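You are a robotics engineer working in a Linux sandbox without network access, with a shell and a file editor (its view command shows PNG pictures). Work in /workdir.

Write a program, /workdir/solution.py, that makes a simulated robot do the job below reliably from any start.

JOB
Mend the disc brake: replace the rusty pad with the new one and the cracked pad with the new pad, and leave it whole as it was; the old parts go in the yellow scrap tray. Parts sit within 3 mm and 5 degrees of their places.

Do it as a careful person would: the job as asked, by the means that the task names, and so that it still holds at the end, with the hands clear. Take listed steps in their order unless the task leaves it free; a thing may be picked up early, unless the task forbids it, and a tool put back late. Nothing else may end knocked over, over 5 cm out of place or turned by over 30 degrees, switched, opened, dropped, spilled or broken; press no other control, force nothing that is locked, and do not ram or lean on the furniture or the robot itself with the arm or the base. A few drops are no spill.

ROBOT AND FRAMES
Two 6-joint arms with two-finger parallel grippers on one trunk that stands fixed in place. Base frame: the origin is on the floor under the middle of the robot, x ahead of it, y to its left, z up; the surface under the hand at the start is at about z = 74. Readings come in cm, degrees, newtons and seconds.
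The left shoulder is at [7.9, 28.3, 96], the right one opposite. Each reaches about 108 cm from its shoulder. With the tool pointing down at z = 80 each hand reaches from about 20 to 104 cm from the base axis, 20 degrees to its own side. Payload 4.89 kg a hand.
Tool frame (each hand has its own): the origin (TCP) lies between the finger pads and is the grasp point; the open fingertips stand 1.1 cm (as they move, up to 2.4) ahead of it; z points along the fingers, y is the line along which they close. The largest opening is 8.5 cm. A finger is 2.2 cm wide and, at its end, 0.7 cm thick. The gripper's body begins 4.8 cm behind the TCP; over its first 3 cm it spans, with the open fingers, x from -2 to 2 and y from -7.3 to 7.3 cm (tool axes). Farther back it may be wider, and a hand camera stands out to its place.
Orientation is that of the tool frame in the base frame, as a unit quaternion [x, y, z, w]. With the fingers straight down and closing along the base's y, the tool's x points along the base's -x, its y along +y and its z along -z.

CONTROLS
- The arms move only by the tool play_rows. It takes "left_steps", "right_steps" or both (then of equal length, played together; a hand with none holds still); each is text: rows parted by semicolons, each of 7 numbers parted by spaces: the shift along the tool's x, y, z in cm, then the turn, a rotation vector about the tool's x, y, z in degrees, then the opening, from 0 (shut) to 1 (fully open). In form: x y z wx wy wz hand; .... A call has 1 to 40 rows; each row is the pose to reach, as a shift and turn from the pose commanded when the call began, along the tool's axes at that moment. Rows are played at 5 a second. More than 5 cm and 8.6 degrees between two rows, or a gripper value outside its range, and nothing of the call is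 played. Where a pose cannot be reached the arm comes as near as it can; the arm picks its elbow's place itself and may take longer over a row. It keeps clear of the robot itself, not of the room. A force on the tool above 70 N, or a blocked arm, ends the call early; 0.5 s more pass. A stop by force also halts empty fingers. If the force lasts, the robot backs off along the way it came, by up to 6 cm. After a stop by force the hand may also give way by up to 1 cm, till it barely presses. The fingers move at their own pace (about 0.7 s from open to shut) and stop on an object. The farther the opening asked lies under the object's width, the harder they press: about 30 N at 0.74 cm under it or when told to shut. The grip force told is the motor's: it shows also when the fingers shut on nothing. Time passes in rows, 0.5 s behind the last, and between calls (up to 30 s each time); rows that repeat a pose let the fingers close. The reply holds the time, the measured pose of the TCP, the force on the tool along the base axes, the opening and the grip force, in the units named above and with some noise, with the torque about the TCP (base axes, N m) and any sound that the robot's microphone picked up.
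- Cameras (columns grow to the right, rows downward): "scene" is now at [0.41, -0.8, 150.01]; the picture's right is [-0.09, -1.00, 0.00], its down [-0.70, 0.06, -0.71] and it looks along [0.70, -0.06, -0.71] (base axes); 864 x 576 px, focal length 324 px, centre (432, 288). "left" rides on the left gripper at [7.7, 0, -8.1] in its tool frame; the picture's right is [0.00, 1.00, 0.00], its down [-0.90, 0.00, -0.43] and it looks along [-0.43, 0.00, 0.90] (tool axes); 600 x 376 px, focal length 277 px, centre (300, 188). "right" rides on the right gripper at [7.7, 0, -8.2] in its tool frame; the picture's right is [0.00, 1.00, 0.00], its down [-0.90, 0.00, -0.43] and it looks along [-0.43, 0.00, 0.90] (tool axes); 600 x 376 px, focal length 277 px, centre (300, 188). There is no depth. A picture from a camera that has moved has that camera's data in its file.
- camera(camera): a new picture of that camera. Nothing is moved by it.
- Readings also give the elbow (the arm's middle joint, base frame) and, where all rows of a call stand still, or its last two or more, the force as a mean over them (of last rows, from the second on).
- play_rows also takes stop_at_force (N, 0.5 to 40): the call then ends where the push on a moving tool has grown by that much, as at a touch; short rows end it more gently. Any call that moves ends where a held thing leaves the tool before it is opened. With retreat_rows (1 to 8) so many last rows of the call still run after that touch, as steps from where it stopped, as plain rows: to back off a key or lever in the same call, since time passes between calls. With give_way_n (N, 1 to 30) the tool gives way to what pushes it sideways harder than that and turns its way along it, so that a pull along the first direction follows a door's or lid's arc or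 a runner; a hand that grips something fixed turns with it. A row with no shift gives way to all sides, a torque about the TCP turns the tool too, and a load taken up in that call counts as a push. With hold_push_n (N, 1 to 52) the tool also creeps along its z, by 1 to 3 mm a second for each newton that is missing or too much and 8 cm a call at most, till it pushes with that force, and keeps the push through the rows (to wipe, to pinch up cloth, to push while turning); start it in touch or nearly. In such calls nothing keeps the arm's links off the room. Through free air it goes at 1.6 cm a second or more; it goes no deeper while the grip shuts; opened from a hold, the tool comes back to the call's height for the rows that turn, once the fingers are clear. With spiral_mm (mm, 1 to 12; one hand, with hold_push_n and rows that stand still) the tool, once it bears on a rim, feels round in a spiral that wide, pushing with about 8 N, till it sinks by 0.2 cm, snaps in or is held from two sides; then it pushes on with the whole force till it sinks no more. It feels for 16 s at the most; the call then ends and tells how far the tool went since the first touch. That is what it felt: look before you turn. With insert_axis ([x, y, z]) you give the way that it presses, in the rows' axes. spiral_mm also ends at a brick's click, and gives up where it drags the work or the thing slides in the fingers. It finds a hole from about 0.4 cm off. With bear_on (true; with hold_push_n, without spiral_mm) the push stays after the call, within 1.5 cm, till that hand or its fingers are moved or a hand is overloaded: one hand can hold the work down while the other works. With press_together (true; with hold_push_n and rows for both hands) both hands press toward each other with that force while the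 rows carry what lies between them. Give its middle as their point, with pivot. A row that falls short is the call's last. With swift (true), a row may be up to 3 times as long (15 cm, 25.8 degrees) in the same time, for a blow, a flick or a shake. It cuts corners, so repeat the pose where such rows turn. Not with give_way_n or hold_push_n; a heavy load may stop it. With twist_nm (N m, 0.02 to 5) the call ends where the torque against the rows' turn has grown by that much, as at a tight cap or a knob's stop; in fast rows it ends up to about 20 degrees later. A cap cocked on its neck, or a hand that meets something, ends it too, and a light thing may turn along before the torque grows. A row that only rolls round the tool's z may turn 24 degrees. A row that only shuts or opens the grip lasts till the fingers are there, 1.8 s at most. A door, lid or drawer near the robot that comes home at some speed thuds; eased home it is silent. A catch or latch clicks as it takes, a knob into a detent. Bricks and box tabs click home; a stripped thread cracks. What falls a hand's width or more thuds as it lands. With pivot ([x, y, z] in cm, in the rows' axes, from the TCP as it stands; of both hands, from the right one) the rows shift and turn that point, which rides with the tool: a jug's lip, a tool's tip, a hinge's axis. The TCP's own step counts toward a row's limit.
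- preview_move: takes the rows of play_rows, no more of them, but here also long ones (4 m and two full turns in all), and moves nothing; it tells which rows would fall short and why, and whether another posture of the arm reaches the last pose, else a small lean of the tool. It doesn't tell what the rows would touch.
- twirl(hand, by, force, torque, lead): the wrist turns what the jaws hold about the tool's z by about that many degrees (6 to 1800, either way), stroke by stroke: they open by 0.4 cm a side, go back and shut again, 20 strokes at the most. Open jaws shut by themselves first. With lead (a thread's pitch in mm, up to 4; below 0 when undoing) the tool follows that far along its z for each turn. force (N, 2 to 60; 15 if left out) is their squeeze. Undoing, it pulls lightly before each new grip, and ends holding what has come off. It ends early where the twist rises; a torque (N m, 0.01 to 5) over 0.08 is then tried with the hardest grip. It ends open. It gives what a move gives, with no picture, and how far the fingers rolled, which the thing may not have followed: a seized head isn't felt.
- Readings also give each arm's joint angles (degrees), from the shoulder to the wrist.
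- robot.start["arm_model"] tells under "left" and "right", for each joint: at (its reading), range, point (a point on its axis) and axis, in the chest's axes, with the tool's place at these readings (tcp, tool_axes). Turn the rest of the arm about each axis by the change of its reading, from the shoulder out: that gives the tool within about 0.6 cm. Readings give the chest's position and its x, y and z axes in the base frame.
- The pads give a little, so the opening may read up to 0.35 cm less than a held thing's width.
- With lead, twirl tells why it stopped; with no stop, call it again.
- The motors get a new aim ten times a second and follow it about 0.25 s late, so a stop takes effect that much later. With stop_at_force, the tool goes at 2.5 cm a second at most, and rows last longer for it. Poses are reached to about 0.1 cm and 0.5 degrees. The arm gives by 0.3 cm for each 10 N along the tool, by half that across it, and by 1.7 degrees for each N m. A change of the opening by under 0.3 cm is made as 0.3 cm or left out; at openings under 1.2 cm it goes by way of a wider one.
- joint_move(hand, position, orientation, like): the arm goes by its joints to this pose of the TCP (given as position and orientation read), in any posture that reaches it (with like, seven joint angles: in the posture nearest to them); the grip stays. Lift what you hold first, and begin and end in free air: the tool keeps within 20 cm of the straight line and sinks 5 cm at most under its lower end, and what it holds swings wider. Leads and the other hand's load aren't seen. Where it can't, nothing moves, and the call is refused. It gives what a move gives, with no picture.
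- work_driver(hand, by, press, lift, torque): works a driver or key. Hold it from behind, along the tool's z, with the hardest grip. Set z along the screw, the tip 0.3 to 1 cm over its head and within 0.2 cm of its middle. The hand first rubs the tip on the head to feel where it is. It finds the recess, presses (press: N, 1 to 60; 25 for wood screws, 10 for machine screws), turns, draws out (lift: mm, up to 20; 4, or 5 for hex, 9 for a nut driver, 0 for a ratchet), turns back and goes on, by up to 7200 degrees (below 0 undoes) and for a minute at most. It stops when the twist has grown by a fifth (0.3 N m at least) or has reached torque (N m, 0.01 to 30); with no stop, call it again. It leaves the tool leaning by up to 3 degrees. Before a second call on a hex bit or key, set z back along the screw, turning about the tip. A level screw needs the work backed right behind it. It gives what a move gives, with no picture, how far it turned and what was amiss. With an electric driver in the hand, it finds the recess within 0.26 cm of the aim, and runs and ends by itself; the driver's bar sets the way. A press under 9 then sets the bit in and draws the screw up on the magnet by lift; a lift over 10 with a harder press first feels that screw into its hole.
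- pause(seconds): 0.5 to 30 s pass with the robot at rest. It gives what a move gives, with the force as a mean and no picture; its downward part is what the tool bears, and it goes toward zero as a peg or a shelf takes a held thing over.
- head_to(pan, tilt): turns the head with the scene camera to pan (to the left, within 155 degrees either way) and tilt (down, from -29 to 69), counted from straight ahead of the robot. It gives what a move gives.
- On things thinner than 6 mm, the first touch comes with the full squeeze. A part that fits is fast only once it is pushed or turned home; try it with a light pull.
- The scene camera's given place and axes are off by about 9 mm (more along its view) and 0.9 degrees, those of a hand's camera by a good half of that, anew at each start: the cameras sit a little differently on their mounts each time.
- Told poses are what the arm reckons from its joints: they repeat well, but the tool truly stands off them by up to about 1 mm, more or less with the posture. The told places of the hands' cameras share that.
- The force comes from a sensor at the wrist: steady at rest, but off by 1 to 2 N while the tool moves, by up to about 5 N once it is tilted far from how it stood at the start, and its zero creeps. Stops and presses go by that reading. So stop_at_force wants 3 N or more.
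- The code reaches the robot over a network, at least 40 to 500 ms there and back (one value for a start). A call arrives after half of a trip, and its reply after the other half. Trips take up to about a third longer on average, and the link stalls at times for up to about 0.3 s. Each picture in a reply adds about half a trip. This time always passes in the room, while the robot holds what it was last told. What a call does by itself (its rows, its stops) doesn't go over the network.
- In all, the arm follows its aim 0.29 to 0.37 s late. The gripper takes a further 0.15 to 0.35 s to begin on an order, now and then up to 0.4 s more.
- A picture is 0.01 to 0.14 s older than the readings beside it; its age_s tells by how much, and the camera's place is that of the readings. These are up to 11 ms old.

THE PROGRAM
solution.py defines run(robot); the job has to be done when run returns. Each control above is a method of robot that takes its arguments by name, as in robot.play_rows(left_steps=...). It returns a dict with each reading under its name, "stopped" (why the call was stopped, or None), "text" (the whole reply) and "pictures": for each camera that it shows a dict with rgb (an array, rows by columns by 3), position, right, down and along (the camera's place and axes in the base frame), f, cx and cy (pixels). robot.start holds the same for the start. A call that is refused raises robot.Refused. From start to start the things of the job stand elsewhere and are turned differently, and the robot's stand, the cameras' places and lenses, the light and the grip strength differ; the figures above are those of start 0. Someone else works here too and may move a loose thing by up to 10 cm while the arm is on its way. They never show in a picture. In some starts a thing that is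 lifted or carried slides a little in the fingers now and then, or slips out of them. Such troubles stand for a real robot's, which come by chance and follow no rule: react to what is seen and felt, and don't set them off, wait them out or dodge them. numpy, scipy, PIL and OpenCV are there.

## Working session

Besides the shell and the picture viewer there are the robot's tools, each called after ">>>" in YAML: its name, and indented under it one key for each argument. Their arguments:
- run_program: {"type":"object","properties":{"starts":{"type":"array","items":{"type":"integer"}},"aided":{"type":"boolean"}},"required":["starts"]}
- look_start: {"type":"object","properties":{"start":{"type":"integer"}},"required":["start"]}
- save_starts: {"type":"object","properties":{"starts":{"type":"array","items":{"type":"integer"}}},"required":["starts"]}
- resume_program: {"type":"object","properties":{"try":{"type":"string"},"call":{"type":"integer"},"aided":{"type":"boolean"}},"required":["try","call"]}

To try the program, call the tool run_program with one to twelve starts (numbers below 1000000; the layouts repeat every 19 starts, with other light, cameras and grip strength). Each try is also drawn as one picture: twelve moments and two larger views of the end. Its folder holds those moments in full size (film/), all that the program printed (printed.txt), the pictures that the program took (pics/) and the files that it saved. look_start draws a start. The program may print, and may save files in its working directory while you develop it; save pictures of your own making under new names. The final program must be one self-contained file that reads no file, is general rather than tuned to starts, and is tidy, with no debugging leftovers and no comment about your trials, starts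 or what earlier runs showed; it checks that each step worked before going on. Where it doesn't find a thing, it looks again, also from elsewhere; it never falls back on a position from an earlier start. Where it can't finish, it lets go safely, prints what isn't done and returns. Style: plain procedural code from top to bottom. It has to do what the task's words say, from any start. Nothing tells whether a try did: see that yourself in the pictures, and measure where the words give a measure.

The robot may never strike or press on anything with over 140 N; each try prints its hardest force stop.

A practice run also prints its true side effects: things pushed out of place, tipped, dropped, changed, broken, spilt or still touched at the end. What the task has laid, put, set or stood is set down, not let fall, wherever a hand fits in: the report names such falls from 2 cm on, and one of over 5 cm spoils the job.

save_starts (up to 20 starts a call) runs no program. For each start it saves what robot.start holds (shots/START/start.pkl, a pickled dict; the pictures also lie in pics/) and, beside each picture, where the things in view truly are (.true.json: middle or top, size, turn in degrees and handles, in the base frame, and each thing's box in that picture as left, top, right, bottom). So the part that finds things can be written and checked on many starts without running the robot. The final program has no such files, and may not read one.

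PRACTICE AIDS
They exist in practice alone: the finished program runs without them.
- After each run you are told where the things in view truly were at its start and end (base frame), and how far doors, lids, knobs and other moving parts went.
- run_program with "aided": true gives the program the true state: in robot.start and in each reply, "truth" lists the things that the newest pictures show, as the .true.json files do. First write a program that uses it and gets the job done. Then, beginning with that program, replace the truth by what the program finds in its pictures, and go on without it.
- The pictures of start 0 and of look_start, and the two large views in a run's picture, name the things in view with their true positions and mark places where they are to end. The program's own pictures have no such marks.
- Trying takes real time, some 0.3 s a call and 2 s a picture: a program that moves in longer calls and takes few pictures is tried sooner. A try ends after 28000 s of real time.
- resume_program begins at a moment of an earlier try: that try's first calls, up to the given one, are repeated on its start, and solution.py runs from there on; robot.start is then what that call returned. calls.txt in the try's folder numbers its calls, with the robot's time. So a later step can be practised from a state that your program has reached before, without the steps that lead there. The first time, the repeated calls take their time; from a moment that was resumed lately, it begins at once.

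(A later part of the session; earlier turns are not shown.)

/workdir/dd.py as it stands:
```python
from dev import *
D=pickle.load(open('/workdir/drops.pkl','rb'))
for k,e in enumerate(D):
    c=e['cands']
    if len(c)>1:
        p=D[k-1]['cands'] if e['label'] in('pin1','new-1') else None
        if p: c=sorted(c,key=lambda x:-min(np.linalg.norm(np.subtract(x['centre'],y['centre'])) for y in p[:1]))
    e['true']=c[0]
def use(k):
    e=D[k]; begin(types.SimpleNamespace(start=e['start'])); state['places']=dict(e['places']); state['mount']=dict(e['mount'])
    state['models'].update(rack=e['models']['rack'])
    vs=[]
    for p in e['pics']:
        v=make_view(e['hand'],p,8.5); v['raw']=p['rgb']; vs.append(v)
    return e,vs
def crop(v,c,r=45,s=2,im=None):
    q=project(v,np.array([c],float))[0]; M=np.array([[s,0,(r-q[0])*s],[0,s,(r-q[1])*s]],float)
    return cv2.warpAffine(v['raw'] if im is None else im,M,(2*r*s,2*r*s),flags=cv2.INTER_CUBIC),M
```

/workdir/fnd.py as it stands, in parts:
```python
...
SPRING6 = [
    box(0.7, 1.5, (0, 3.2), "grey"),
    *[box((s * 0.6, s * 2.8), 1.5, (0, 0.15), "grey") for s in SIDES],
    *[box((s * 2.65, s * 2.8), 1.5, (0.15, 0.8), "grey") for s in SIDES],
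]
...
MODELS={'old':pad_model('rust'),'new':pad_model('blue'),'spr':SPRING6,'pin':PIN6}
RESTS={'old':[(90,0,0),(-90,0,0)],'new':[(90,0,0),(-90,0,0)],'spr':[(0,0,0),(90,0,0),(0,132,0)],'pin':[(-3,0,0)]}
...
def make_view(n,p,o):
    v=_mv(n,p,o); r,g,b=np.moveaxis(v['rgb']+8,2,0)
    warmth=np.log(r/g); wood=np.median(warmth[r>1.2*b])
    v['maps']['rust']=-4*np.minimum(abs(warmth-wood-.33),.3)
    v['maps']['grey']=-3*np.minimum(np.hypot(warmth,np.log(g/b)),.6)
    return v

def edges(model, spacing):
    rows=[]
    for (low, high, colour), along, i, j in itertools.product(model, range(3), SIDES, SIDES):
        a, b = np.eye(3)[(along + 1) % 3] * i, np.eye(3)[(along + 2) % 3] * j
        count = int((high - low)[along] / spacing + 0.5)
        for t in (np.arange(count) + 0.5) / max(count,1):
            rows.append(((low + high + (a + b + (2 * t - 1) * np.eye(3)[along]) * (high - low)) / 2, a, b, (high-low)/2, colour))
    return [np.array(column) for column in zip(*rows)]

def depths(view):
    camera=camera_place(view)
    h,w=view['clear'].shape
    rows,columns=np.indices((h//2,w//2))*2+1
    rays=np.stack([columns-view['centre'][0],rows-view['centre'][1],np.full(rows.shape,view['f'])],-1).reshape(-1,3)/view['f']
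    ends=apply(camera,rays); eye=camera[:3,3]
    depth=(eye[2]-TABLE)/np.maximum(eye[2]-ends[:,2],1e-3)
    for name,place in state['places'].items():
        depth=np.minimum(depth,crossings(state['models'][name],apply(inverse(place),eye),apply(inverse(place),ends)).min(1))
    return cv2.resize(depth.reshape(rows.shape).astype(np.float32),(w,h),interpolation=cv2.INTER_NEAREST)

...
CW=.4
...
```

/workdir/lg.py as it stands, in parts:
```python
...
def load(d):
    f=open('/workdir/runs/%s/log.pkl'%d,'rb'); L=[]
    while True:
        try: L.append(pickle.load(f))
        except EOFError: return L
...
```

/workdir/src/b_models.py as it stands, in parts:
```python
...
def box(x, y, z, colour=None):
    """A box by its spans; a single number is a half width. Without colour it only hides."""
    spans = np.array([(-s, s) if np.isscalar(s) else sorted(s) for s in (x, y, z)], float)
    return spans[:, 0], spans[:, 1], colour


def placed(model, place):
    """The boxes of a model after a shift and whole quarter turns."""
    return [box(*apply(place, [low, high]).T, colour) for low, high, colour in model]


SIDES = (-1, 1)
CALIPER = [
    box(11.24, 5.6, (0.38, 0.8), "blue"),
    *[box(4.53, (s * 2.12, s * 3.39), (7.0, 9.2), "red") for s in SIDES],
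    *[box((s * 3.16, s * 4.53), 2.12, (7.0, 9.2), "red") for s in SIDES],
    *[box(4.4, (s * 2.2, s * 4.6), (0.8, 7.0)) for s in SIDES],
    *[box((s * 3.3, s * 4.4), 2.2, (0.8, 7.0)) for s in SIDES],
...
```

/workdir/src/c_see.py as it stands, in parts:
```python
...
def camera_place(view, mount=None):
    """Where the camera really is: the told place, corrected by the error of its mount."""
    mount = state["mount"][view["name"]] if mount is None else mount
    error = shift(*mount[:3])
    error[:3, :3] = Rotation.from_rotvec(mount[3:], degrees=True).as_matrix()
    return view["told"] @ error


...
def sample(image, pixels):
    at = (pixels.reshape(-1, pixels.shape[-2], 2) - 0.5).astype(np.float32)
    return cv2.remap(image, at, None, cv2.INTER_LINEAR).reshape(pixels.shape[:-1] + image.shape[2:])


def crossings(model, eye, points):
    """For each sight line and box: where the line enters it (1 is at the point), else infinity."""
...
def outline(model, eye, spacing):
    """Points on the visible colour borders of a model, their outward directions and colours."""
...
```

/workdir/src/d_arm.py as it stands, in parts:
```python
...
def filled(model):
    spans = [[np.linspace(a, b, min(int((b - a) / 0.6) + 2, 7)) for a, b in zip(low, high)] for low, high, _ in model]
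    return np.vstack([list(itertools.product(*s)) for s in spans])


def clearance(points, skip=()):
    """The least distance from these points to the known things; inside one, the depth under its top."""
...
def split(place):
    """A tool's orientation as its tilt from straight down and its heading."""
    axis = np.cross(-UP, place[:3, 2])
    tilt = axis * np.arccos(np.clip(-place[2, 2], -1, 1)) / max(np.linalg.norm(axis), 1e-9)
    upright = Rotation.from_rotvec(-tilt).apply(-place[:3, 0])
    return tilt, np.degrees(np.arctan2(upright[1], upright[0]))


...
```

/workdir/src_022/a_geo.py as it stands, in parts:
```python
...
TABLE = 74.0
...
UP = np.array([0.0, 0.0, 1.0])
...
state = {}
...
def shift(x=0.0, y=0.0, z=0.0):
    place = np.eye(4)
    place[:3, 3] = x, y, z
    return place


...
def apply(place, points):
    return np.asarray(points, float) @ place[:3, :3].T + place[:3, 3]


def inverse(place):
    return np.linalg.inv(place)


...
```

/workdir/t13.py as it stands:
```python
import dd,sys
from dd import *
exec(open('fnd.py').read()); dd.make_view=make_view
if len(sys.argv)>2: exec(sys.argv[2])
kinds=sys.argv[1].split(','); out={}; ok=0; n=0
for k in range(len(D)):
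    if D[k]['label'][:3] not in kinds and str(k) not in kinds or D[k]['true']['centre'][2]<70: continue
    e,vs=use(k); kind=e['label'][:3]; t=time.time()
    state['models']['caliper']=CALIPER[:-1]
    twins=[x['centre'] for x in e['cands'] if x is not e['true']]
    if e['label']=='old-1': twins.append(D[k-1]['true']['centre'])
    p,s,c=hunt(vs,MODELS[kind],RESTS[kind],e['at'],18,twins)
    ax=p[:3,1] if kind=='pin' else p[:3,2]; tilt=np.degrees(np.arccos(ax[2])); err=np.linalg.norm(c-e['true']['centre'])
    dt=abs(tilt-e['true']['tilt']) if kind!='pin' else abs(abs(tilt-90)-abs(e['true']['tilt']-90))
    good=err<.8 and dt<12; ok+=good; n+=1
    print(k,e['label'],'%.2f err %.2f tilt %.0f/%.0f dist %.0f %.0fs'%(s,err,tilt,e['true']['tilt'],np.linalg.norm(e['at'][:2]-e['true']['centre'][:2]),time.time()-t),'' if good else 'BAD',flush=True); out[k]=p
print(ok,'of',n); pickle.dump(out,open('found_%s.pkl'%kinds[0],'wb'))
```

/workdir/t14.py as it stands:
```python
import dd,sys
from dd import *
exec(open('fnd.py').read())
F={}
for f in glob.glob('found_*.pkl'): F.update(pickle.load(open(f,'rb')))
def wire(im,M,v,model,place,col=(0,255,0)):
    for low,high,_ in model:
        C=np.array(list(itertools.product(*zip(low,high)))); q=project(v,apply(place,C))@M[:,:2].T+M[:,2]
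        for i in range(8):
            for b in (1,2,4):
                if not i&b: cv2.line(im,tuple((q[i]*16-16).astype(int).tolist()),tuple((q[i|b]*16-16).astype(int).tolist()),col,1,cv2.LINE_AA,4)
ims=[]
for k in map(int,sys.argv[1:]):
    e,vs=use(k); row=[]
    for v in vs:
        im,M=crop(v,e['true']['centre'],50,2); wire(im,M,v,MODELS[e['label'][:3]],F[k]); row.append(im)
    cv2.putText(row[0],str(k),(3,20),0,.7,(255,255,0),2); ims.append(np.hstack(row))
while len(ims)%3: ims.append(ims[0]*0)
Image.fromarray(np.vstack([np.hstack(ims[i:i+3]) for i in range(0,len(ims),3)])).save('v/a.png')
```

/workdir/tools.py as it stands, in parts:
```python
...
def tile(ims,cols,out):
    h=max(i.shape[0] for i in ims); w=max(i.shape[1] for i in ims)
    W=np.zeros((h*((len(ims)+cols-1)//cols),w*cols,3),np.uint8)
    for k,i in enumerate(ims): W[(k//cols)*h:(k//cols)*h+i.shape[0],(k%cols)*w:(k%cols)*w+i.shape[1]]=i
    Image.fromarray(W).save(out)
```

View /workdir/v/a.png

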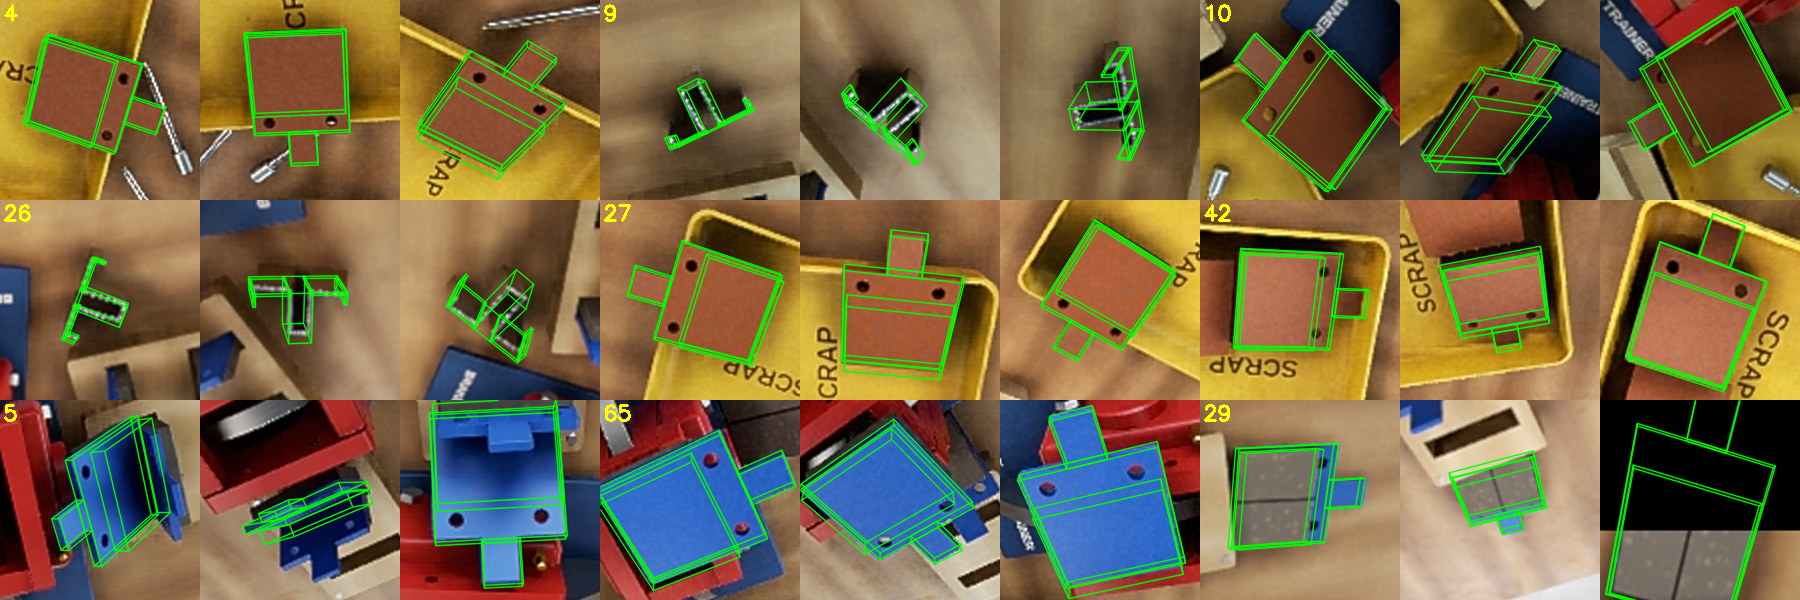

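```bash
cd /workdir && python - <<'E'
s=open('fnd.py').read()
s=s[:s.index('def edges(')]+s[s.index('def depths('):s.index('GEN=.5')]
s=s.replace("-4*np.minimum(abs(warmth-wood-.33),.3)","np.clip(1.2-4*abs(warmth-wood-.33),0,1)").replace("-3*np.minimum(np.hypot(warmth,np.log(g/b)),.6)","np.clip(1.4-2.8*np.hypot(warmth,np.log(g/b)),0,1)")
s+='''
GEN=.5; CW=.4; BONUS=.05; NP=40; N0=60000
DIRECTIONS=Rotation.random(1,random_state=0).apply(UP)
_k=np.arange(300)+.5; _z=1-2*_k/300
DIRECTIONS=np.c_[np.sqrt(1-_z**2)*np.cos(2.4*_k),np.sqrt(1-_z**2)*np.sin(2.4*_k),_z]
PAL=['blue','grey','rust']
def templates(model):
    rows=[]
    for eye in 30*DIRECTIONS:
        points,outward,colours=outline(model,eye,.4)
        pick=np.linspace(0,len(points)-1,NP).round().astype(int)
        rows.append((points[pick],outward[pick],np.searchsorted(PAL,colours[pick])))
    return [np.array(c) for c in zip(*rows)]
def merits(views, T, turns, spots, width, slim):
    total=0; count=0
    for view in views:
        camera=camera_place(view)
        R=camera[:3,:3].T@turns; t=apply(inverse(camera),spots)
        side=(-np.einsum('hij,hi->hj',R,t)@DIRECTIONS.T).argmax(1)
        points,outward,colours=(c[side] for c in T)
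        loc=[(points+s*outward)@R.transpose(0,2,1)+t[:,None] for s in (-min(width,slim),width)]
        pin,pout=[(view['centre']+view['f']*p[...,:2]/p[...,2:]) for p in loc]
        seen=(loc[0][...,2]<sample(view['depth'],pin)+width)*sample(view['clear'],pin)*sample(view['clear'],pout)
        c=np.take_along_axis(sample(view['stack'],pin)-sample(view['stack'],pout),colours[...,None],2)[...,0]
        if GEN: c=c+GEN*np.minimum(np.linalg.norm(sample(view['log'],pin)-sample(view['log'],pout),axis=-1)/.6,1)
        total=total+(c*seen).sum(1); count=count+seen.sum(1)
    return total/(count*CW+(1-CW)*NP*len(views))
def hunt(views, model, rests, near, reach, twins=()):
    rng=np.random.default_rng(0); n=N0
    corners=np.array([c for low,high,_ in model for c in itertools.product(*zip(low,high))]); mid=(corners.min(0)+corners.max(0))/2
    model=placed(model,shift(*-mid)); corners=corners-mid
    size=np.linalg.norm(corners,axis=1).max(); slim=np.sort(np.ptp(corners,axis=0))[1]/4
    TT=templates(model)
    for v in views:
        if 'depth' not in v: v['depth']=depths(v); v['log']=np.log(v['rgb']+20); v['stack']=np.dstack([v['maps'][c] for c in PAL])
    turns=Rotation.random(n,random_state=0).as_matrix()
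    free=np.arange(n)>=n//2
    turns[~free]=Rotation.from_euler('xyz',np.array(rests)[rng.integers(len(rests),size=n//2)]+np.outer(rng.uniform(0,360,n//2),UP),degrees=True).as_matrix()
    spots=np.c_[near[:2]+rng.normal(0,reach/2,(n,2)),np.zeros(n)]
    floor=lambda turns:TABLE-(turns[:,2]@corners.T).min(1)
    spots[:,2]=floor(turns)+free*10*rng.random(n)**2
    def rate(turns,spots,width):
        s=np.concatenate([merits(views,TT,turns[i:i+4000],spots[i:i+4000],width,slim) for i in range(0,len(spots),4000)])
        for twin in twins: s[np.linalg.norm(spots-twin,axis=1)<2]=-1
        return s
    score=rate(turns,spots,size/5)
    for keep,rounds,width in ((1200,4,size/6),(400,5,size/9),(100,8,size/14),(20,12,.2)):
        best=np.concatenate([np.argsort(-score*(free==f))[:keep//2] for f in (0,1)]); turns,spots,free=turns[best],spots[best],free[best]
        for _ in range(rounds):
            k=8
            scale=np.tile(np.r_[0,rng.uniform(.2,1,k-1)],keep)[:,None]*width; fr=free.repeat(k)
            T=Rotation.from_rotvec(rng.normal(0,1.5/size,(keep*k,3))*scale*np.c_[fr,fr,fr|True]).as_matrix()@turns.repeat(k,0)
            S=spots.repeat(k,0)+rng.normal(0,.8,(keep*k,3))*scale
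            S[:,2]=np.maximum(S[:,2]*fr,floor(T))
            s=rate(T,S,width).reshape(keep,k); pick=s.argmax(1)+k*np.arange(keep)
            turns,spots,score=T[pick],S[pick],s.max(1)
    score=score*(1+BONUS*~free)
    i=score.argmax(); place=shift(*spots[i]); place[:3,:3]=turns[i]
    return place@shift(*-mid),score[i],spots[i]
'''
open('fnd.py','w').write(s)
E
cat > ev.sh <<'E'
export OMP_NUM_THREADS=1 OPENBLAS_NUM_THREADS=1; (python t13.py spr,old "$1" > o1.txt 2>&1 &  python t13.py ${2:-new,pin} "$1" > o2.txt 2>&1; wait); cat o1.txt o2.txt
E
sh ev.sh pass
```

```text
3 old1 1.02 err 0.12 tilt 93/90 dist 16 3s 
4 old-1 1.03 err 0.35 tilt 69/74 dist 5 3s 
9 spring 0.72 err 1.16 tilt 104/90 dist 3 3s BAD
10 old1 1.03 err 0.19 tilt 87/86 dist 4 2s 
11 old-1 0.92 err 0.30 tilt 114/113 dist 18 2s 
16 spring 0.73 err 26.45 tilt 70/0 dist 15 2s BAD
18 old-1 1.12 err 0.08 tilt 89/90 dist 7 2s 
23 spring 0.94 err 0.17 tilt 46/50 dist 8 3s 
26 spring 0.74 err 1.44 tilt 53/90 dist 4 2s BAD
27 old1 0.97 err 0.16 tilt 72/74 dist 5 3s 
28 old-1 0.95 err 0.09 tilt 77/77 dist 7 2s 
33 spring 1.02 err 0.24 tilt 0/0 dist 13 3s 
34 old1 0.82 err 0.24 tilt 92/90 dist 7 2s 
35 old-1 0.94 err 0.09 tilt 82/84 dist 5 2s 
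40 spring 0.79 err 0.15 tilt 132/132 dist 3 2s 
41 old1 0.90 err 0.33 tilt 71/73 dist 5 3s 
42 old-1 0.62 err 0.48 tilt 99/106 dist 4 2s 
47 spring 1.08 err 0.07 tilt 0/0 dist 5 3s 
48 old1 0.89 err 0.21 tilt 99/98 dist 16 3s 
49 old-1 0.53 err 2.34 tilt 137/0 dist 0 3s BAD
54 spring 1.12 err 0.09 tilt 132/132 dist 9 2s 
55 old1 0.93 err 0.23 tilt 71/74 dist 5 2s 
56 old-1 0.84 err 0.28 tilt 76/78 dist 6 2s 
62 old1 0.88 err 0.29 tilt 71/67 dist 12 3s 
63 old-1 0.86 err 0.64 tilt 93/90 dist 14 3s 
21 of 25
0 pin-1 1.16 err 0.11 tilt 93/87 dist 11 3s 
1 pin1 1.26 err 0.18 tilt 68/113 dist 4 2s 
5 new1 1.05 err 0.09 tilt 44/41 dist 4 2s 
6 new-1 1.29 err 0.14 tilt 58/57 dist 0 2s 
7 pin-1 1.37 err 0.07 tilt 93/87 dist 7 2s 
8 pin1 1.11 err 0.64 tilt 91/87 dist 9 2s 
12 new1 0.93 err 0.08 tilt 45/45 dist 7 2s 
13 new-1 0.87 err 2.45 tilt 80/104 dist 14 3s BAD
14 pin-1 0.86 err 0.80 tilt 109/83 dist 9 2s 
15 pin1 1.10 err 0.15 tilt 93/87 dist 14 2s 
19 new1 0.95 err 24.63 tilt 90/90 dist 15 2s BAD
20 new-1 1.28 err 0.08 tilt 35/33 dist 2 2s 
21 pin-1 0.92 err 36.05 tilt 137/87 dist 27 2s BAD
22 pin1 1.10 err 0.09 tilt 93/87 dist 6 2s 
24 pin-1 1.03 err 0.42 tilt 114/72 dist 7 2s 
25 pin1 1.28 err 0.13 tilt 93/87 dist 2 2s 
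29 new1 0.94 err 25.47 tilt 90/90 dist 14 2s BAD
30 new-1 1.23 err 0.14 tilt 18/18 dist 2 2s 
31 pin-1 1.07 err 0.07 tilt 93/87 dist 12 2s 
32 pin1 1.12 err 0.20 tilt 93/87 dist 16 2s 
36 new1 0.94 err 25.53 tilt 90/107 dist 16 2s BAD
37 new-1 0.95 err 0.61 tilt 79/90 dist 14 2s 
38 pin-1 1.17 err 0.25 tilt 86/94 dist 7 2s 
39 pin1 1.03 err 0.27 tilt 93/87 dist 23 2s 
43 new1 0.82 err 25.48 tilt 90/90 dist 14 2s BAD
44 new-1 1.28 err 0.25 tilt 56/57 dist 4 3s 
45 pin-1 1.11 err 0.56 tilt 93/95 dist 9 2s 
46 pin1 1.15 err 0.14 tilt 93/87 dist 8 2s 
50 new1 1.29 err 0.11 tilt 2/0 dist 1 2s 
51 new-1 0.82 err 11.97 tilt 90/0 dist 9 2s BAD
52 pin-1 1.26 err 0.19 tilt 93/87 dist 7 2s 
53 pin1 1.18 err 0.40 tilt 67/110 dist 8 2s 
57 new1 1.04 err 0.10 tilt 19/19 dist 5 2s 
58 new-1 1.31 err 0.05 tilt 56/57 dist 3 2s 
59 pin-1 1.34 err 0.27 tilt 95/87 dist 9 2s 
60 pin1 1.07 err 21.58 tilt 58/87 dist 14 2s BAD
64 new1 0.96 err 0.28 tilt 54/55 dist 6 2s 
65 new-1 1.24 err 0.19 tilt 87/87 dist 5 2s 
30 of 38
```

```bash
cd /workdir && python - <<'E'
s=open('fnd.py').read()
a=s.index("    for name,place in state['places'].items():"); b=s.index('GEN=.5')
s=s[:a]+'''    hits=np.column_stack([depth]+[crossings(state['models'][name],apply(inverse(place),eye),apply(inverse(place),ends)) for name,place in state['places'].items()])
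    ids=np.array([0]+[hash((name,c))%1000+1 for name in state['places'] for _,_,c in state['models'][name]])
    both=np.c_[hits.min(1),ids[hits.argmin(1)]]
    return cv2.resize(both.reshape(*rows.shape,2).astype(np.float32),(w,h),interpolation=cv2.INTER_NEAREST)

'''+s[b:]
s=s.replace("seen=(loc[0][...,2]<sample(view['depth'],pin)+width)*","di,do=sample(view['depth'],pin),sample(view['depth'],pout)\n        seen=(loc[0][...,2]<di[...,0]+width)*(abs(di-do)[...,1]<.5)*")
s=s.replace("    score=score*(1+BONUS*~free)\n","""    body=filled(model); gaps=np.array([clearance(body@T.T+S) for T,S in zip(turns,spots)])
    score=score*(1+BONUS*~free)*np.where((gaps<-1)|free&(gaps>.8),.7,1)
""")
open('fnd.py','w').write(s)
E
sh ev.sh pass | awk '/BAD/||/ of /||$3<0.9'
```

```text
9 spring 0.55 err 0.32 tilt 90/90 dist 3 3s 
11 old-1 0.78 err 1.52 tilt 98/113 dist 18 3s BAD
16 spring 0.60 err 24.32 tilt 134/0 dist 15 3s BAD
23 spring 0.71 err 0.25 tilt 48/50 dist 8 3s 
26 spring 0.69 err 0.13 tilt 90/90 dist 4 3s 
28 old-1 0.88 err 0.06 tilt 72/77 dist 7 3s 
33 spring 1.02 err 0.24 tilt nan/0 dist 13 3s BAD
34 old1 0.65 err 0.43 tilt 90/90 dist 7 3s 
35 old-1 0.86 err 0.14 tilt 82/84 dist 5 3s 
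40 spring 0.79 err 0.13 tilt 132/132 dist 3 3s 
41 old1 0.86 err 0.34 tilt 69/73 dist 5 3s 
42 old-1 0.59 err 0.90 tilt 91/106 dist 4 3s BAD
49 old-1 0.50 err 23.49 tilt 109/0 dist 0 3s BAD
55 old1 0.88 err 0.38 tilt 69/74 dist 5 3s 
56 old-1 0.84 err 0.29 tilt 78/78 dist 6 3s 
62 old1 0.84 err 0.29 tilt 67/67 dist 12 3s 
63 old-1 0.73 err 0.44 tilt 90/90 dist 14 3s 
20 of 25
5 new1 0.67 err 0.14 tilt 45/41 dist 4 3s 
6 new-1 0.78 err 11.69 tilt 128/57 dist 0 3s BAD
8 pin1 1.00 err 0.97 tilt 87/87 dist 9 3s BAD
12 new1 0.46 err 28.68 tilt 90/45 dist 7 3s BAD
19 new1 0.74 err 0.06 tilt 90/90 dist 15 3s 
21 pin-1 0.84 err 39.40 tilt 155/87 dist 27 3s BAD
29 new1 0.77 err 0.17 tilt 90/90 dist 14 3s 
36 new1 0.42 err 35.61 tilt 90/107 dist 16 3s BAD
43 new1 0.77 err 0.09 tilt 90/90 dist 14 3s 
44 new-1 0.66 err 0.15 tilt 58/57 dist 4 3s 
50 new1 0.62 err 0.96 tilt 14/0 dist 1 3s BAD
51 new-1 0.64 err 0.78 tilt 70/0 dist 9 3s BAD
58 new-1 0.49 err 1.04 tilt 121/57 dist 3 2s BAD
60 pin1 1.01 err 24.23 tilt 93/87 dist 14 2s BAD
64 new1 0.55 err 1.26 tilt 45/55 dist 6 3s BAD
65 new-1 0.47 err 0.82 tilt 77/87 dist 5 2s BAD
27 of 38
```

```bash
cd /workdir && python - <<'E'
s=open('fnd.py').read()
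s=s.replace("ids=np.array([0]+[hash((name,c))%1000+1 for","ids=np.array([-1]+[{'blue':0,'dark':1,None:1}.get(c,-1) for")
s=s.replace("*(abs(di-do)[...,1]<.5)*","*((di[...,1]!=colours)|(do[...,1]==colours))*")
s=s.replace("np.where((gaps<-1)|free&(gaps>.8),.7,1)","np.where(free&(gaps>1),.7,1)")
open('fnd.py','w').write(s)
s=open('t13.py').read().replace("np.arccos(ax[2])","np.arccos(np.clip(ax[2],-1,1))"); open('t13.py','w').write(s)
E
sh ev.sh pass | awk '/BAD/||/ of /||$3<0.8'
```

```text
9 spring 0.55 err 0.31 tilt 90/90 dist 3 3s 
11 old-1 0.80 err 1.03 tilt 104/113 dist 18 3s BAD
16 spring 0.75 err 26.05 tilt 78/0 dist 15 3s BAD
23 spring 0.76 err 0.30 tilt 42/50 dist 8 3s 
26 spring 0.80 err 1.11 tilt 74/90 dist 4 4s BAD
40 spring 0.79 err 0.13 tilt 132/132 dist 3 3s 
42 old-1 0.62 err 0.48 tilt 99/106 dist 4 3s 
48 old1 0.73 err 2.35 tilt 83/98 dist 16 3s BAD
49 old-1 0.47 err 23.90 tilt 88/0 dist 0 3s BAD
20 of 25
19 new1 0.74 err 0.05 tilt 90/90 dist 15 3s 
21 pin-1 0.84 err 37.01 tilt 100/87 dist 27 3s BAD
29 new1 0.78 err 0.17 tilt 90/90 dist 14 3s 
36 new1 0.58 err 24.32 tilt 90/107 dist 16 3s BAD
43 new1 0.77 err 0.09 tilt 90/90 dist 14 3s 
60 pin1 1.01 err 24.22 tilt 93/87 dist 14 3s BAD
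35 of 38
```

```bash
cd /workdir && sed -i "s/im,M=crop(v,e\['true'\]\['centre'\],50,2)/im,M=crop(v,apply(F[k],(0,0,2)),50,2)/" t14.py && python t14.py 16 21 60 36 49 26 11 48 9
```

```text
(no output)
```

View /workdir/v/a.png

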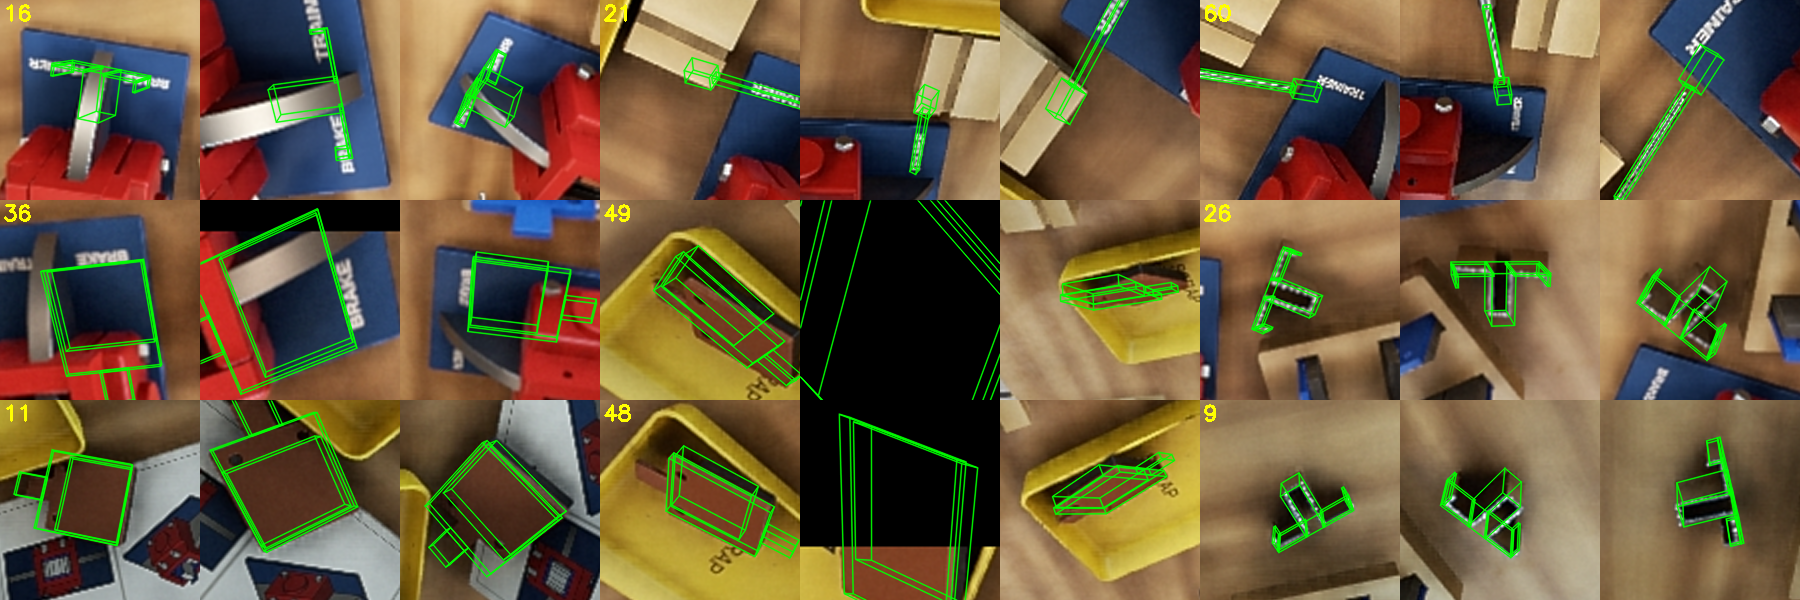

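```bash
cd /workdir && python - <<'E'
s=open('fnd.py').read()
a=s.index("    hits=np.column_stack"); b=s.index('GEN=.5')
s=s[:a]+'''    for name,place in state['places'].items():
        model=state['models'][name]
        margin=[MARGIN*(c not in ('red','yellow','plain','bright')) for _,_,c in model]
        depth=np.minimum(depth,(crossings(model,apply(inverse(place),eye),apply(inverse(place),ends))-margin).min(1))
    return cv2.resize(depth.reshape(rows.shape).astype(np.float32),(w,h),interpolation=cv2.INTER_NEAREST)
MARGIN=1.2; INNER=1; LOGS=.6; LAST=.2
'''+s[b:]
s=s.replace("di,do=sample(view['depth'],pin),sample(view['depth'],pout)\n        seen=(loc[0][...,2]<di[...,0]+width)*((di[...,1]!=colours)|(do[...,1]==colours))*","seen=(loc[0][...,2]<sample(view['depth'],pin)+.3)*")
s=s.replace("-min(width,slim)","-min(width*INNER,slim)").replace("axis=-1)/.6,1)","axis=-1)/LOGS,1)").replace("(20,12,.2)","(20,12,LAST)")
s=s.replace("    return place@shift(*-mid),score[i],spots[i]","    return place@shift(*-mid),score[i],spots[i]")
open('fnd.py','w').write(s)
E
cat > t13.py <<'E'
import dd,sys
from dd import *
exec(open('fnd.py').read()); dd.make_view=make_view
if len(sys.argv)>2: exec(sys.argv[2])
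kinds=sys.argv[1].split(','); out={}; ok=0; n=0
F=pickle.load(open('good.pkl','rb')) if glob.glob('good.pkl') else {}
for k in range(len(D)):
    if D[k]['label'][:3] not in kinds and str(k) not in kinds or D[k]['true']['centre'][2]<70: continue
    e,vs=use(k); kind=e['label'][:3]; t=time.time()
    if kind=='new': state['models']['caliper']=CALIPER[:-1]
    for j in range(k):
        if D[j]['run']==e['run'] and j in F: state['places'][j]=F[j]; state['models'][j]=MODELS[D[j]['label'][:3]]
    p,s,c=hunt(vs,MODELS[kind],RESTS[kind],e['at'],18)
    ax=p[:3,1] if kind=='pin' else p[:3,2]; tilt=np.degrees(np.arccos(np.clip(ax[2],-1,1))); err=np.linalg.norm(c-e['true']['centre'])
    dt=abs(tilt-e['true']['tilt']) if kind!='pin' else abs(abs(tilt-90)-abs(e['true']['tilt']-90))
    good=err<.8 and dt<12; ok+=good; n+=1; s2=0
    if good and k not in F: F[k]=p; pickle.dump((k,p),open('g_%d.tmp'%k,'wb'))
    if k in F:
        state['places'][k]=F[k]; state['models'][k]=[box(*np.c_[l-.3,h+.3],None) for l,h,_ in MODELS[kind]]
        for v in vs: del v['depth']
        s2=hunt(vs,MODELS[kind],RESTS[kind],e['at'],18)[1]
    print(k,e['label'],'%.2f false %.2f err %.2f tilt %.0f/%.0f dist %.0f'%(s,s2,err,tilt,e['true']['tilt'],np.linalg.norm(e['at'][:2]-e['true']['centre'][:2])),'' if good else 'BAD',flush=True); out[k]=p
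print(ok,'of',n); pickle.dump(out,open('found_%s.pkl'%kinds[0],'wb'))
E
cat >> ev.sh <<'E'
python - <<'X'
import pickle,glob,os
F=pickle.load(open('good.pkl','rb')) if glob.glob('good.pkl') else {}
for f in glob.glob('g_*.tmp'): k,p=pickle.load(open(f,'rb')); F[k]=p; os.remove(f)
pickle.dump(F,open('good.pkl','wb'))
X
E
sh ev.sh pass >/dev/null; sh ev.sh pass | awk '/BAD/||/ of /||$3-$5<0.3||/spring/'
```

```text
9 spring 0.55 false 0.49 err 0.30 tilt 90/90 dist 3 
11 old-1 0.82 false 0.00 err 1.35 tilt 99/113 dist 18 BAD
16 spring 0.57 false 0.00 err 23.92 tilt 118/0 dist 15 BAD
23 spring 0.72 false 0.00 err 1.04 tilt 27/50 dist 8 BAD
26 spring 0.69 false 0.00 err 1.92 tilt 119/90 dist 4 BAD
33 spring 1.02 false 0.64 err 0.24 tilt 0/0 dist 13 
34 old1 0.83 false 0.56 err 0.13 tilt 92/90 dist 7 
40 spring 0.79 false 0.55 err 0.12 tilt 132/132 dist 3 
42 old-1 0.59 false 0.00 err 1.00 tilt 114/106 dist 4 BAD
47 spring 1.08 false 0.58 err 0.06 tilt 0/0 dist 5 
49 old-1 0.45 false 0.00 err 18.85 tilt 76/0 dist 0 BAD
54 spring 1.12 false 0.64 err 0.09 tilt 132/132 dist 9 
56 old-1 0.85 false 0.59 err 0.40 tilt 75/78 dist 6 
19 of 25
8 pin1 1.03 false 0.99 err 0.55 tilt 93/87 dist 9 
15 pin1 1.10 false 0.94 err 0.15 tilt 93/87 dist 14 
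19 new1 0.75 false 0.68 err 0.07 tilt 90/90 dist 15 
21 pin-1 0.76 false 0.00 err 38.48 tilt 50/87 dist 27 BAD
29 new1 0.78 false 0.60 err 0.18 tilt 90/90 dist 14 
36 new1 0.62 false 0.00 err 24.98 tilt 40/107 dist 16 BAD
37 new-1 0.74 false 0.00 err 2.00 tilt 62/90 dist 14 BAD
39 pin1 1.04 false 0.79 err 0.28 tilt 93/87 dist 23 
43 new1 0.77 false 0.55 err 0.10 tilt 90/90 dist 14 
46 pin1 1.15 false 0.86 err 0.14 tilt 93/87 dist 8 
51 new-1 0.76 false 0.00 err 1.12 tilt 7/0 dist 9 BAD
53 pin1 1.18 false 0.00 err 4.48 tilt 93/110 dist 8 BAD
60 pin1 0.89 false 0.00 err 21.82 tilt 100/87 dist 14 BAD
32 of 38
```

```bash
cd /workdir && cat > t15.py <<'E'
import dd,sys
from dd import *
exec(open('fnd.py').read()); dd.make_view=make_view
rows=[]
for k in (9,26):
    e,vs=use(k); r=[]
    for v in vs:
        r.append(crop(v,e['true']['centre'],30,5)[0])
    for v in vs:
        L=np.log(v['rgb']+20); d=np.linalg.norm(L-cv2.medianBlur(v['raw'],61).astype(np.float32).__add__(20).__array__().__array__().clip(1).__array__().astype(np.float32).__array__().__pow__(1).__array__().__class__.__call__ if 0 else L-np.log(cv2.medianBlur(v['raw'],61)+20.),axis=2)
        m=np.clip(d/.8,0,1); im=(np.dstack([m,m,np.maximum(m,v['maps']['grey'])])*255).astype(np.uint8)
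        r.append(crop(v,e['true']['centre'],30,5,im)[0])
    rows.append(np.hstack(r))
Image.fromarray(np.vstack(rows)).save('v/a.png')
E
python - <<'E'
s=open('/workdir/t15.py').read()
a=s.index("d=np.linalg.norm(L-cv2"); b=s.index("\n",a)
s=s[:a]+"d=np.linalg.norm(L-np.log(cv2.medianBlur(v['raw'],61)+20.),axis=2)"+s[b:]
open('/workdir/t15.py','w').write(s)
E
python t15.py
```

```text
(no output)
```

View /workdir/v/a.png

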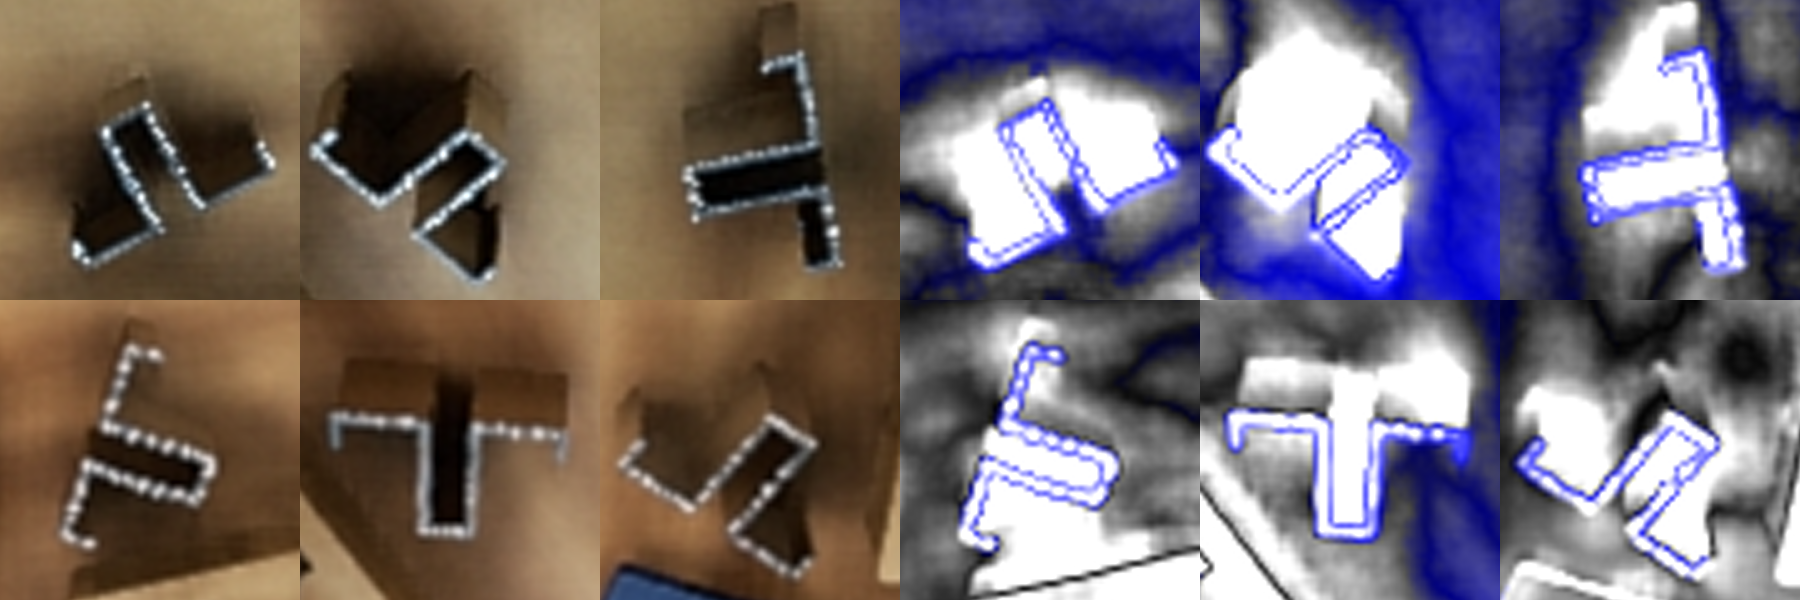

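```bash
cd /workdir && python - <<'E'
s=open('fnd.py').read()
s=s[:s.index('MARGIN=1.2; INNER')]
s+='''
MARGIN=1.2; LOGS=.6; LAST=.22; GEN=.3; CW=.4; BONUS=.05; N0=60000; IN=.12
SPRING_EDGE=[box(0.7,(1.4,1.5),(3.03,3.2),'grey'),*[box(x,(1.4,1.5),z,'grey') for s in SIDES for x,z in (((s*.53,s*.7),(0,3.2)),((s*.53,s*2.8),(0,.17)),((s*2.63,s*2.8),(0,.8)))], box(.01,-1.5*np.array([1,.99]),(1,1.01))]
LOOKS={k:[(MODELS[k],RESTS[k])] for k in MODELS}
LOOKS['spr']=[(SPRING6,[(0,0,0),(0,132,0)]),(SPRING_EDGE,[(90,0,0)])]
_k=np.arange(300)+.5; _z=1-2*_k/300
DIRECTIONS=np.c_[np.sqrt(1-_z**2)*np.cos(2.4*_k),np.sqrt(1-_z**2)*np.sin(2.4*_k),_z]
PAL=['blue','grey','rust']
def templates(model):
    rows=[]
    for eye in 30*DIRECTIONS:
        points,outward,colours=outline(model,eye,.25)
        pick=np.linspace(0,len(points)-1,96).round().astype(int)
        rows.append((points[pick],outward[pick],np.searchsorted(PAL,colours[pick])))
    return [np.array(c) for c in zip(*rows)]
def merits(views, T, turns, spots, width):
    total=0; count=0
    for view in views:
        camera=camera_place(view)
        R=camera[:3,:3].T@turns; t=apply(inverse(camera),spots)
        side=(-np.einsum('hij,hi->hj',R,t)@DIRECTIONS.T).argmax(1)
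        points,outward,colours=(c[side,::3 if width>.4 else 1] for c in T)
        loc=[(points+s*outward)@R.transpose(0,2,1)+t[:,None] for s in (-IN,width)]
        pin,pout=[(view['centre']+view['f']*p[...,:2]/p[...,2:]) for p in loc]
        seen=(loc[0][...,2]<sample(view['depth'],pin)+.3)*sample(view['clear'],pin)*sample(view['clear'],pout)
        size=int((width-.2)*view['f']/np.median(t[:,2])/2+.5)*2+1
        stack=cv2.dilate(view['stack'],np.ones((size,size)))
        c=np.take_along_axis(sample(stack,pin)-sample(stack,pout),colours[...,None],2)[...,0]
        if GEN and width<.4: c=c+GEN*np.minimum(np.linalg.norm(sample(view['log'],pin)-sample(view['log'],pout),axis=-1)/LOGS,1)
        total=total+(c*seen).mean(1); count=count+seen.mean(1)
    return total/(count*CW+(1-CW)*len(views))
def hunt(views,kind,near,reach):
    return max((hunt1(views,m,r,near,reach,MODELS[kind]) for m,r in LOOKS[kind]),key=lambda r:r[1])
def hunt1(views, model, rests, near, reach, body):
    rng=np.random.default_rng(0); n=N0
    corners=np.array([c for low,high,_ in body for c in itertools.product(*zip(low,high))]); mid=(corners.min(0)+corners.max(0))/2
    model=placed(model,shift(*-mid)); corners=corners-mid
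    size=np.linalg.norm(corners,axis=1).max()
    TT=templates(model)
    for v in views:
        if 'depth' not in v: v['depth']=depths(v); v['log']=np.log(v['rgb']+20); v['stack']=np.dstack([v['maps'][c] for c in PAL])
    turns=Rotation.random(n,random_state=0).as_matrix()
    free=np.arange(n)>=n//2
    turns[~free]=Rotation.from_euler('xyz',np.array(rests)[rng.integers(len(rests),size=n//2)]+np.outer(rng.uniform(0,360,n//2),UP),degrees=True).as_matrix()
    spots=np.c_[near[:2]+rng.normal(0,reach/2,(n,2)),np.zeros(n)]
    floor=lambda turns:TABLE-(turns[:,2]@corners.T).min(1)
    spots[:,2]=floor(turns)+free*10*rng.random(n)**2
    rate=lambda turns,spots,width:np.concatenate([merits(views,TT,turns[i:i+4000],spots[i:i+4000],width) for i in range(0,len(spots),4000)])
    score=rate(turns,spots,size/3)
    for keep,rounds,width in ((1200,5,size/4),(400,8,size/7),(80,12,.35),(16,30,LAST)):
        best=np.concatenate([np.argsort(-score*(free==f))[:keep//2] for f in (0,1)]); turns,spots,free=turns[best],spots[best],free[best]
        for _ in range(rounds):
            k=8
            scale=np.tile(np.r_[0,rng.uniform(.1,1,k-1)],keep)[:,None]*width; fr=free.repeat(k)
            T=Rotation.from_rotvec(rng.normal(0,1.5/size,(keep*k,3))*scale*np.c_[fr,fr,fr|True]).as_matrix()@turns.repeat(k,0)
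            S=spots.repeat(k,0)+rng.normal(0,.7,(keep*k,3))*scale
            S[:,2]=np.maximum(S[:,2]*fr,floor(T))
            s=rate(T,S,width).reshape(keep,k); pick=s.argmax(1)+k*np.arange(keep)
            turns,spots,score=T[pick],S[pick],s.max(1)
    pts=filled(body)-mid; gaps=np.array([clearance(pts@T.T+S) for T,S in zip(turns,spots)])
    score=score*(1+BONUS*~free)*np.where(free&(gaps>1),.7,1)
    i=score.argmax(); place=shift(*spots[i]); place[:3,:3]=turns[i]
    return place@shift(*-mid),score[i],spots[i]
'''
open('fnd.py','w').write(s)
s=open('t13.py').read().replace("hunt(vs,MODELS[kind],RESTS[kind],","hunt(vs,kind,"); open('t13.py','w').write(s)
E
sh ev.sh pass >/dev/null; time sh ev.sh pass | awk '/BAD/||/ of /||$3-$5<0.3||/spring/||/rror/'
```

```text
9 spring 0.64 false 0.40 err 0.18 tilt 90/90 dist 3 
11 old-1 0.58 false 0.00 err 1.19 tilt 98/113 dist 18 BAD
16 spring 0.69 false 0.00 err 23.11 tilt 19/0 dist 15 BAD
23 spring 0.68 false 0.51 err 0.33 tilt 44/50 dist 8 
26 spring 0.90 false 0.65 err 0.07 tilt 90/90 dist 4 
33 spring 0.79 false 0.60 err 0.27 tilt 0/0 dist 13 
34 old1 0.60 false 0.41 err 0.06 tilt 89/90 dist 7 
40 spring 0.59 false 0.47 err 0.20 tilt 132/132 dist 3 
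42 old-1 0.38 false 0.00 err 8.92 tilt 65/106 dist 4 BAD
47 spring 0.87 false 0.50 err 0.07 tilt 0/0 dist 5 
49 old-1 0.37 false 0.00 err 20.88 tilt 69/0 dist 0 BAD
54 spring 0.92 false 0.53 err 0.12 tilt 132/132 dist 9 
56 old-1 0.44 false 0.43 err 5.11 tilt 23/78 dist 6 BAD
63 old-1 0.60 false 0.37 err 0.43 tilt 90/90 dist 14 
20 of 25
5 new1 0.64 false 0.46 err 2.33 tilt 137/41 dist 4 BAD
8 pin1 0.81 false 0.71 err 0.39 tilt 101/87 dist 9 
12 new1 0.53 false 0.38 err 4.90 tilt 17/45 dist 7 BAD
15 pin1 0.80 false 0.78 err 0.13 tilt 93/87 dist 14 
19 new1 0.59 false 0.45 err 0.05 tilt 90/90 dist 15 
21 pin-1 0.62 false 0.00 err 39.80 tilt 41/87 dist 27 BAD
22 pin1 0.80 false 0.59 err 0.22 tilt 93/87 dist 6 
24 pin-1 0.74 false 0.48 err 0.50 tilt 113/72 dist 7 
29 new1 0.60 false 0.47 err 0.18 tilt 90/90 dist 14 
31 pin-1 0.73 false 0.48 err 0.49 tilt 98/87 dist 12 
36 new1 0.51 false 0.00 err 30.38 tilt 149/107 dist 16 BAD
37 new-1 0.60 false 0.00 err 1.41 tilt 90/90 dist 14 BAD
39 pin1 0.76 false 0.60 err 0.28 tilt 93/87 dist 23 
43 new1 0.59 false 0.40 err 0.10 tilt 90/90 dist 14 
45 pin-1 0.80 false 0.57 err 0.50 tilt 98/95 dist 9 
46 pin1 0.85 false 0.69 err 0.52 tilt 97/87 dist 8 
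51 new-1 0.54 false 0.00 err 1.97 tilt 0/0 dist 9 BAD
53 pin1 0.93 false 0.00 err 4.47 tilt 95/110 dist 8 BAD
60 pin1 0.72 false 0.00 err 21.87 tilt 102/87 dist 14 BAD
64 new1 0.58 false 0.54 err 4.44 tilt 41/55 dist 6 BAD
29 of 38
real	3m53.324s
user	6m58.165s
sys	0m5.950s
```

```bash
cd /workdir && python - <<'E'
s=open('fnd.py').read()
s=s.replace("LOOKS={k:[(MODELS[k],RESTS[k])] for k in MODELS}","LOOKS={k:[(MODELS[k],RESTS[k],.22 if k=='pin' else 1)] for k in MODELS}")
s=s.replace("[(SPRING6,[(0,0,0),(0,132,0)]),(SPRING_EDGE,[(90,0,0)])]","[(SPRING6,[(0,0,0),(0,132,0)],.6),(SPRING_EDGE,[(90,0,0)],.09)]")
s=s.replace("def merits(views, T, turns, spots, width):\n","def merits(views, T, turns, spots, width, slim):\n    IN=min(width,slim)\n")
s=s.replace("size=int((width-.2)*view['f']/np.median(t[:,2])/2+.5)*2+1","size=int((width-IN)*view['f']/np.median(t[:,2])/2)*2+1")
s=s.replace("if GEN and width<.4:","if GEN:").replace("GEN=.3","GEN=.4")
s=s.replace("hunt1(views,m,r,near,reach,MODELS[kind]) for m,r in","hunt1(views,m,r,near,reach,MODELS[kind],s) for m,r,s in").replace("near, reach, body):","near, reach, body, slim):").replace("spots[i:i+4000],width)","spots[i:i+4000],width,slim)")
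s=s.replace("rate(turns,spots,size/3)","rate(turns,spots,size/5)").replace("((1200,5,size/4),(400,8,size/7),(80,12,.35),(16,30,LAST))","((1600,5,size/6),(500,8,size/9),(100,14,.33),(16,30,LAST))")
open('fnd.py','w').write(s)
E
time sh ev.sh pass | awk '/BAD/||/ of /||$3-$5<0.3||/spring/||/rror/'
```

```text
9 spring 0.74 false 0.57 err 0.11 tilt 90/90 dist 3 
11 old-1 0.78 false 0.00 err 1.09 tilt 101/113 dist 18 BAD
16 spring 0.81 false 0.00 err 25.47 tilt 18/0 dist 15 BAD
23 spring 0.78 false 0.57 err 0.61 tilt 38/50 dist 8 BAD
26 spring 1.01 false 0.69 err 0.06 tilt 90/90 dist 4 
33 spring 0.97 false 0.70 err 0.23 tilt 0/0 dist 13 
40 spring 0.76 false 0.55 err 0.15 tilt 132/132 dist 3 
42 old-1 0.59 false 0.48 err 0.20 tilt 103/106 dist 4 
47 spring 1.02 false 0.56 err 0.06 tilt 0/0 dist 5 
49 old-1 0.42 false 0.00 err 10.12 tilt 46/0 dist 0 BAD
54 spring 1.09 false 0.63 err 0.11 tilt 132/132 dist 9 
56 old-1 0.79 false 0.52 err 0.21 tilt 79/78 dist 6 
63 old-1 0.76 false 0.46 err 0.95 tilt 91/90 dist 14 BAD
20 of 25
8 pin1 1.07 false 0.87 err 0.58 tilt 99/87 dist 9 
12 new1 0.82 false 0.53 err 0.12 tilt 43/45 dist 7 
13 new-1 0.82 false 0.54 err 2.41 tilt 79/104 dist 14 BAD
15 pin1 1.06 false 0.95 err 0.14 tilt 93/87 dist 14 
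19 new1 0.70 false 0.60 err 0.07 tilt 90/90 dist 15 
21 pin-1 0.75 false 0.00 err 39.22 tilt 47/87 dist 27 BAD
22 pin1 1.05 false 0.77 err 0.07 tilt 93/87 dist 6 
29 new1 0.70 false 0.61 err 0.18 tilt 90/90 dist 14 
36 new1 0.66 false 0.00 err 30.65 tilt 142/107 dist 16 BAD
39 pin1 1.00 false 0.76 err 0.29 tilt 93/87 dist 23 
43 new1 0.72 false 0.47 err 0.09 tilt 90/90 dist 14 
46 pin1 1.09 false 0.87 err 0.16 tilt 93/87 dist 8 
53 pin1 1.13 false 1.10 err 0.30 tilt 68/110 dist 8 
60 pin1 0.97 false 0.87 err 0.29 tilt 99/87 dist 14 
64 new1 0.83 false 0.54 err 0.21 tilt 56/55 dist 6 
35 of 38
real	5m43.219s
user	10m36.306s
sys	0m9.294s
```

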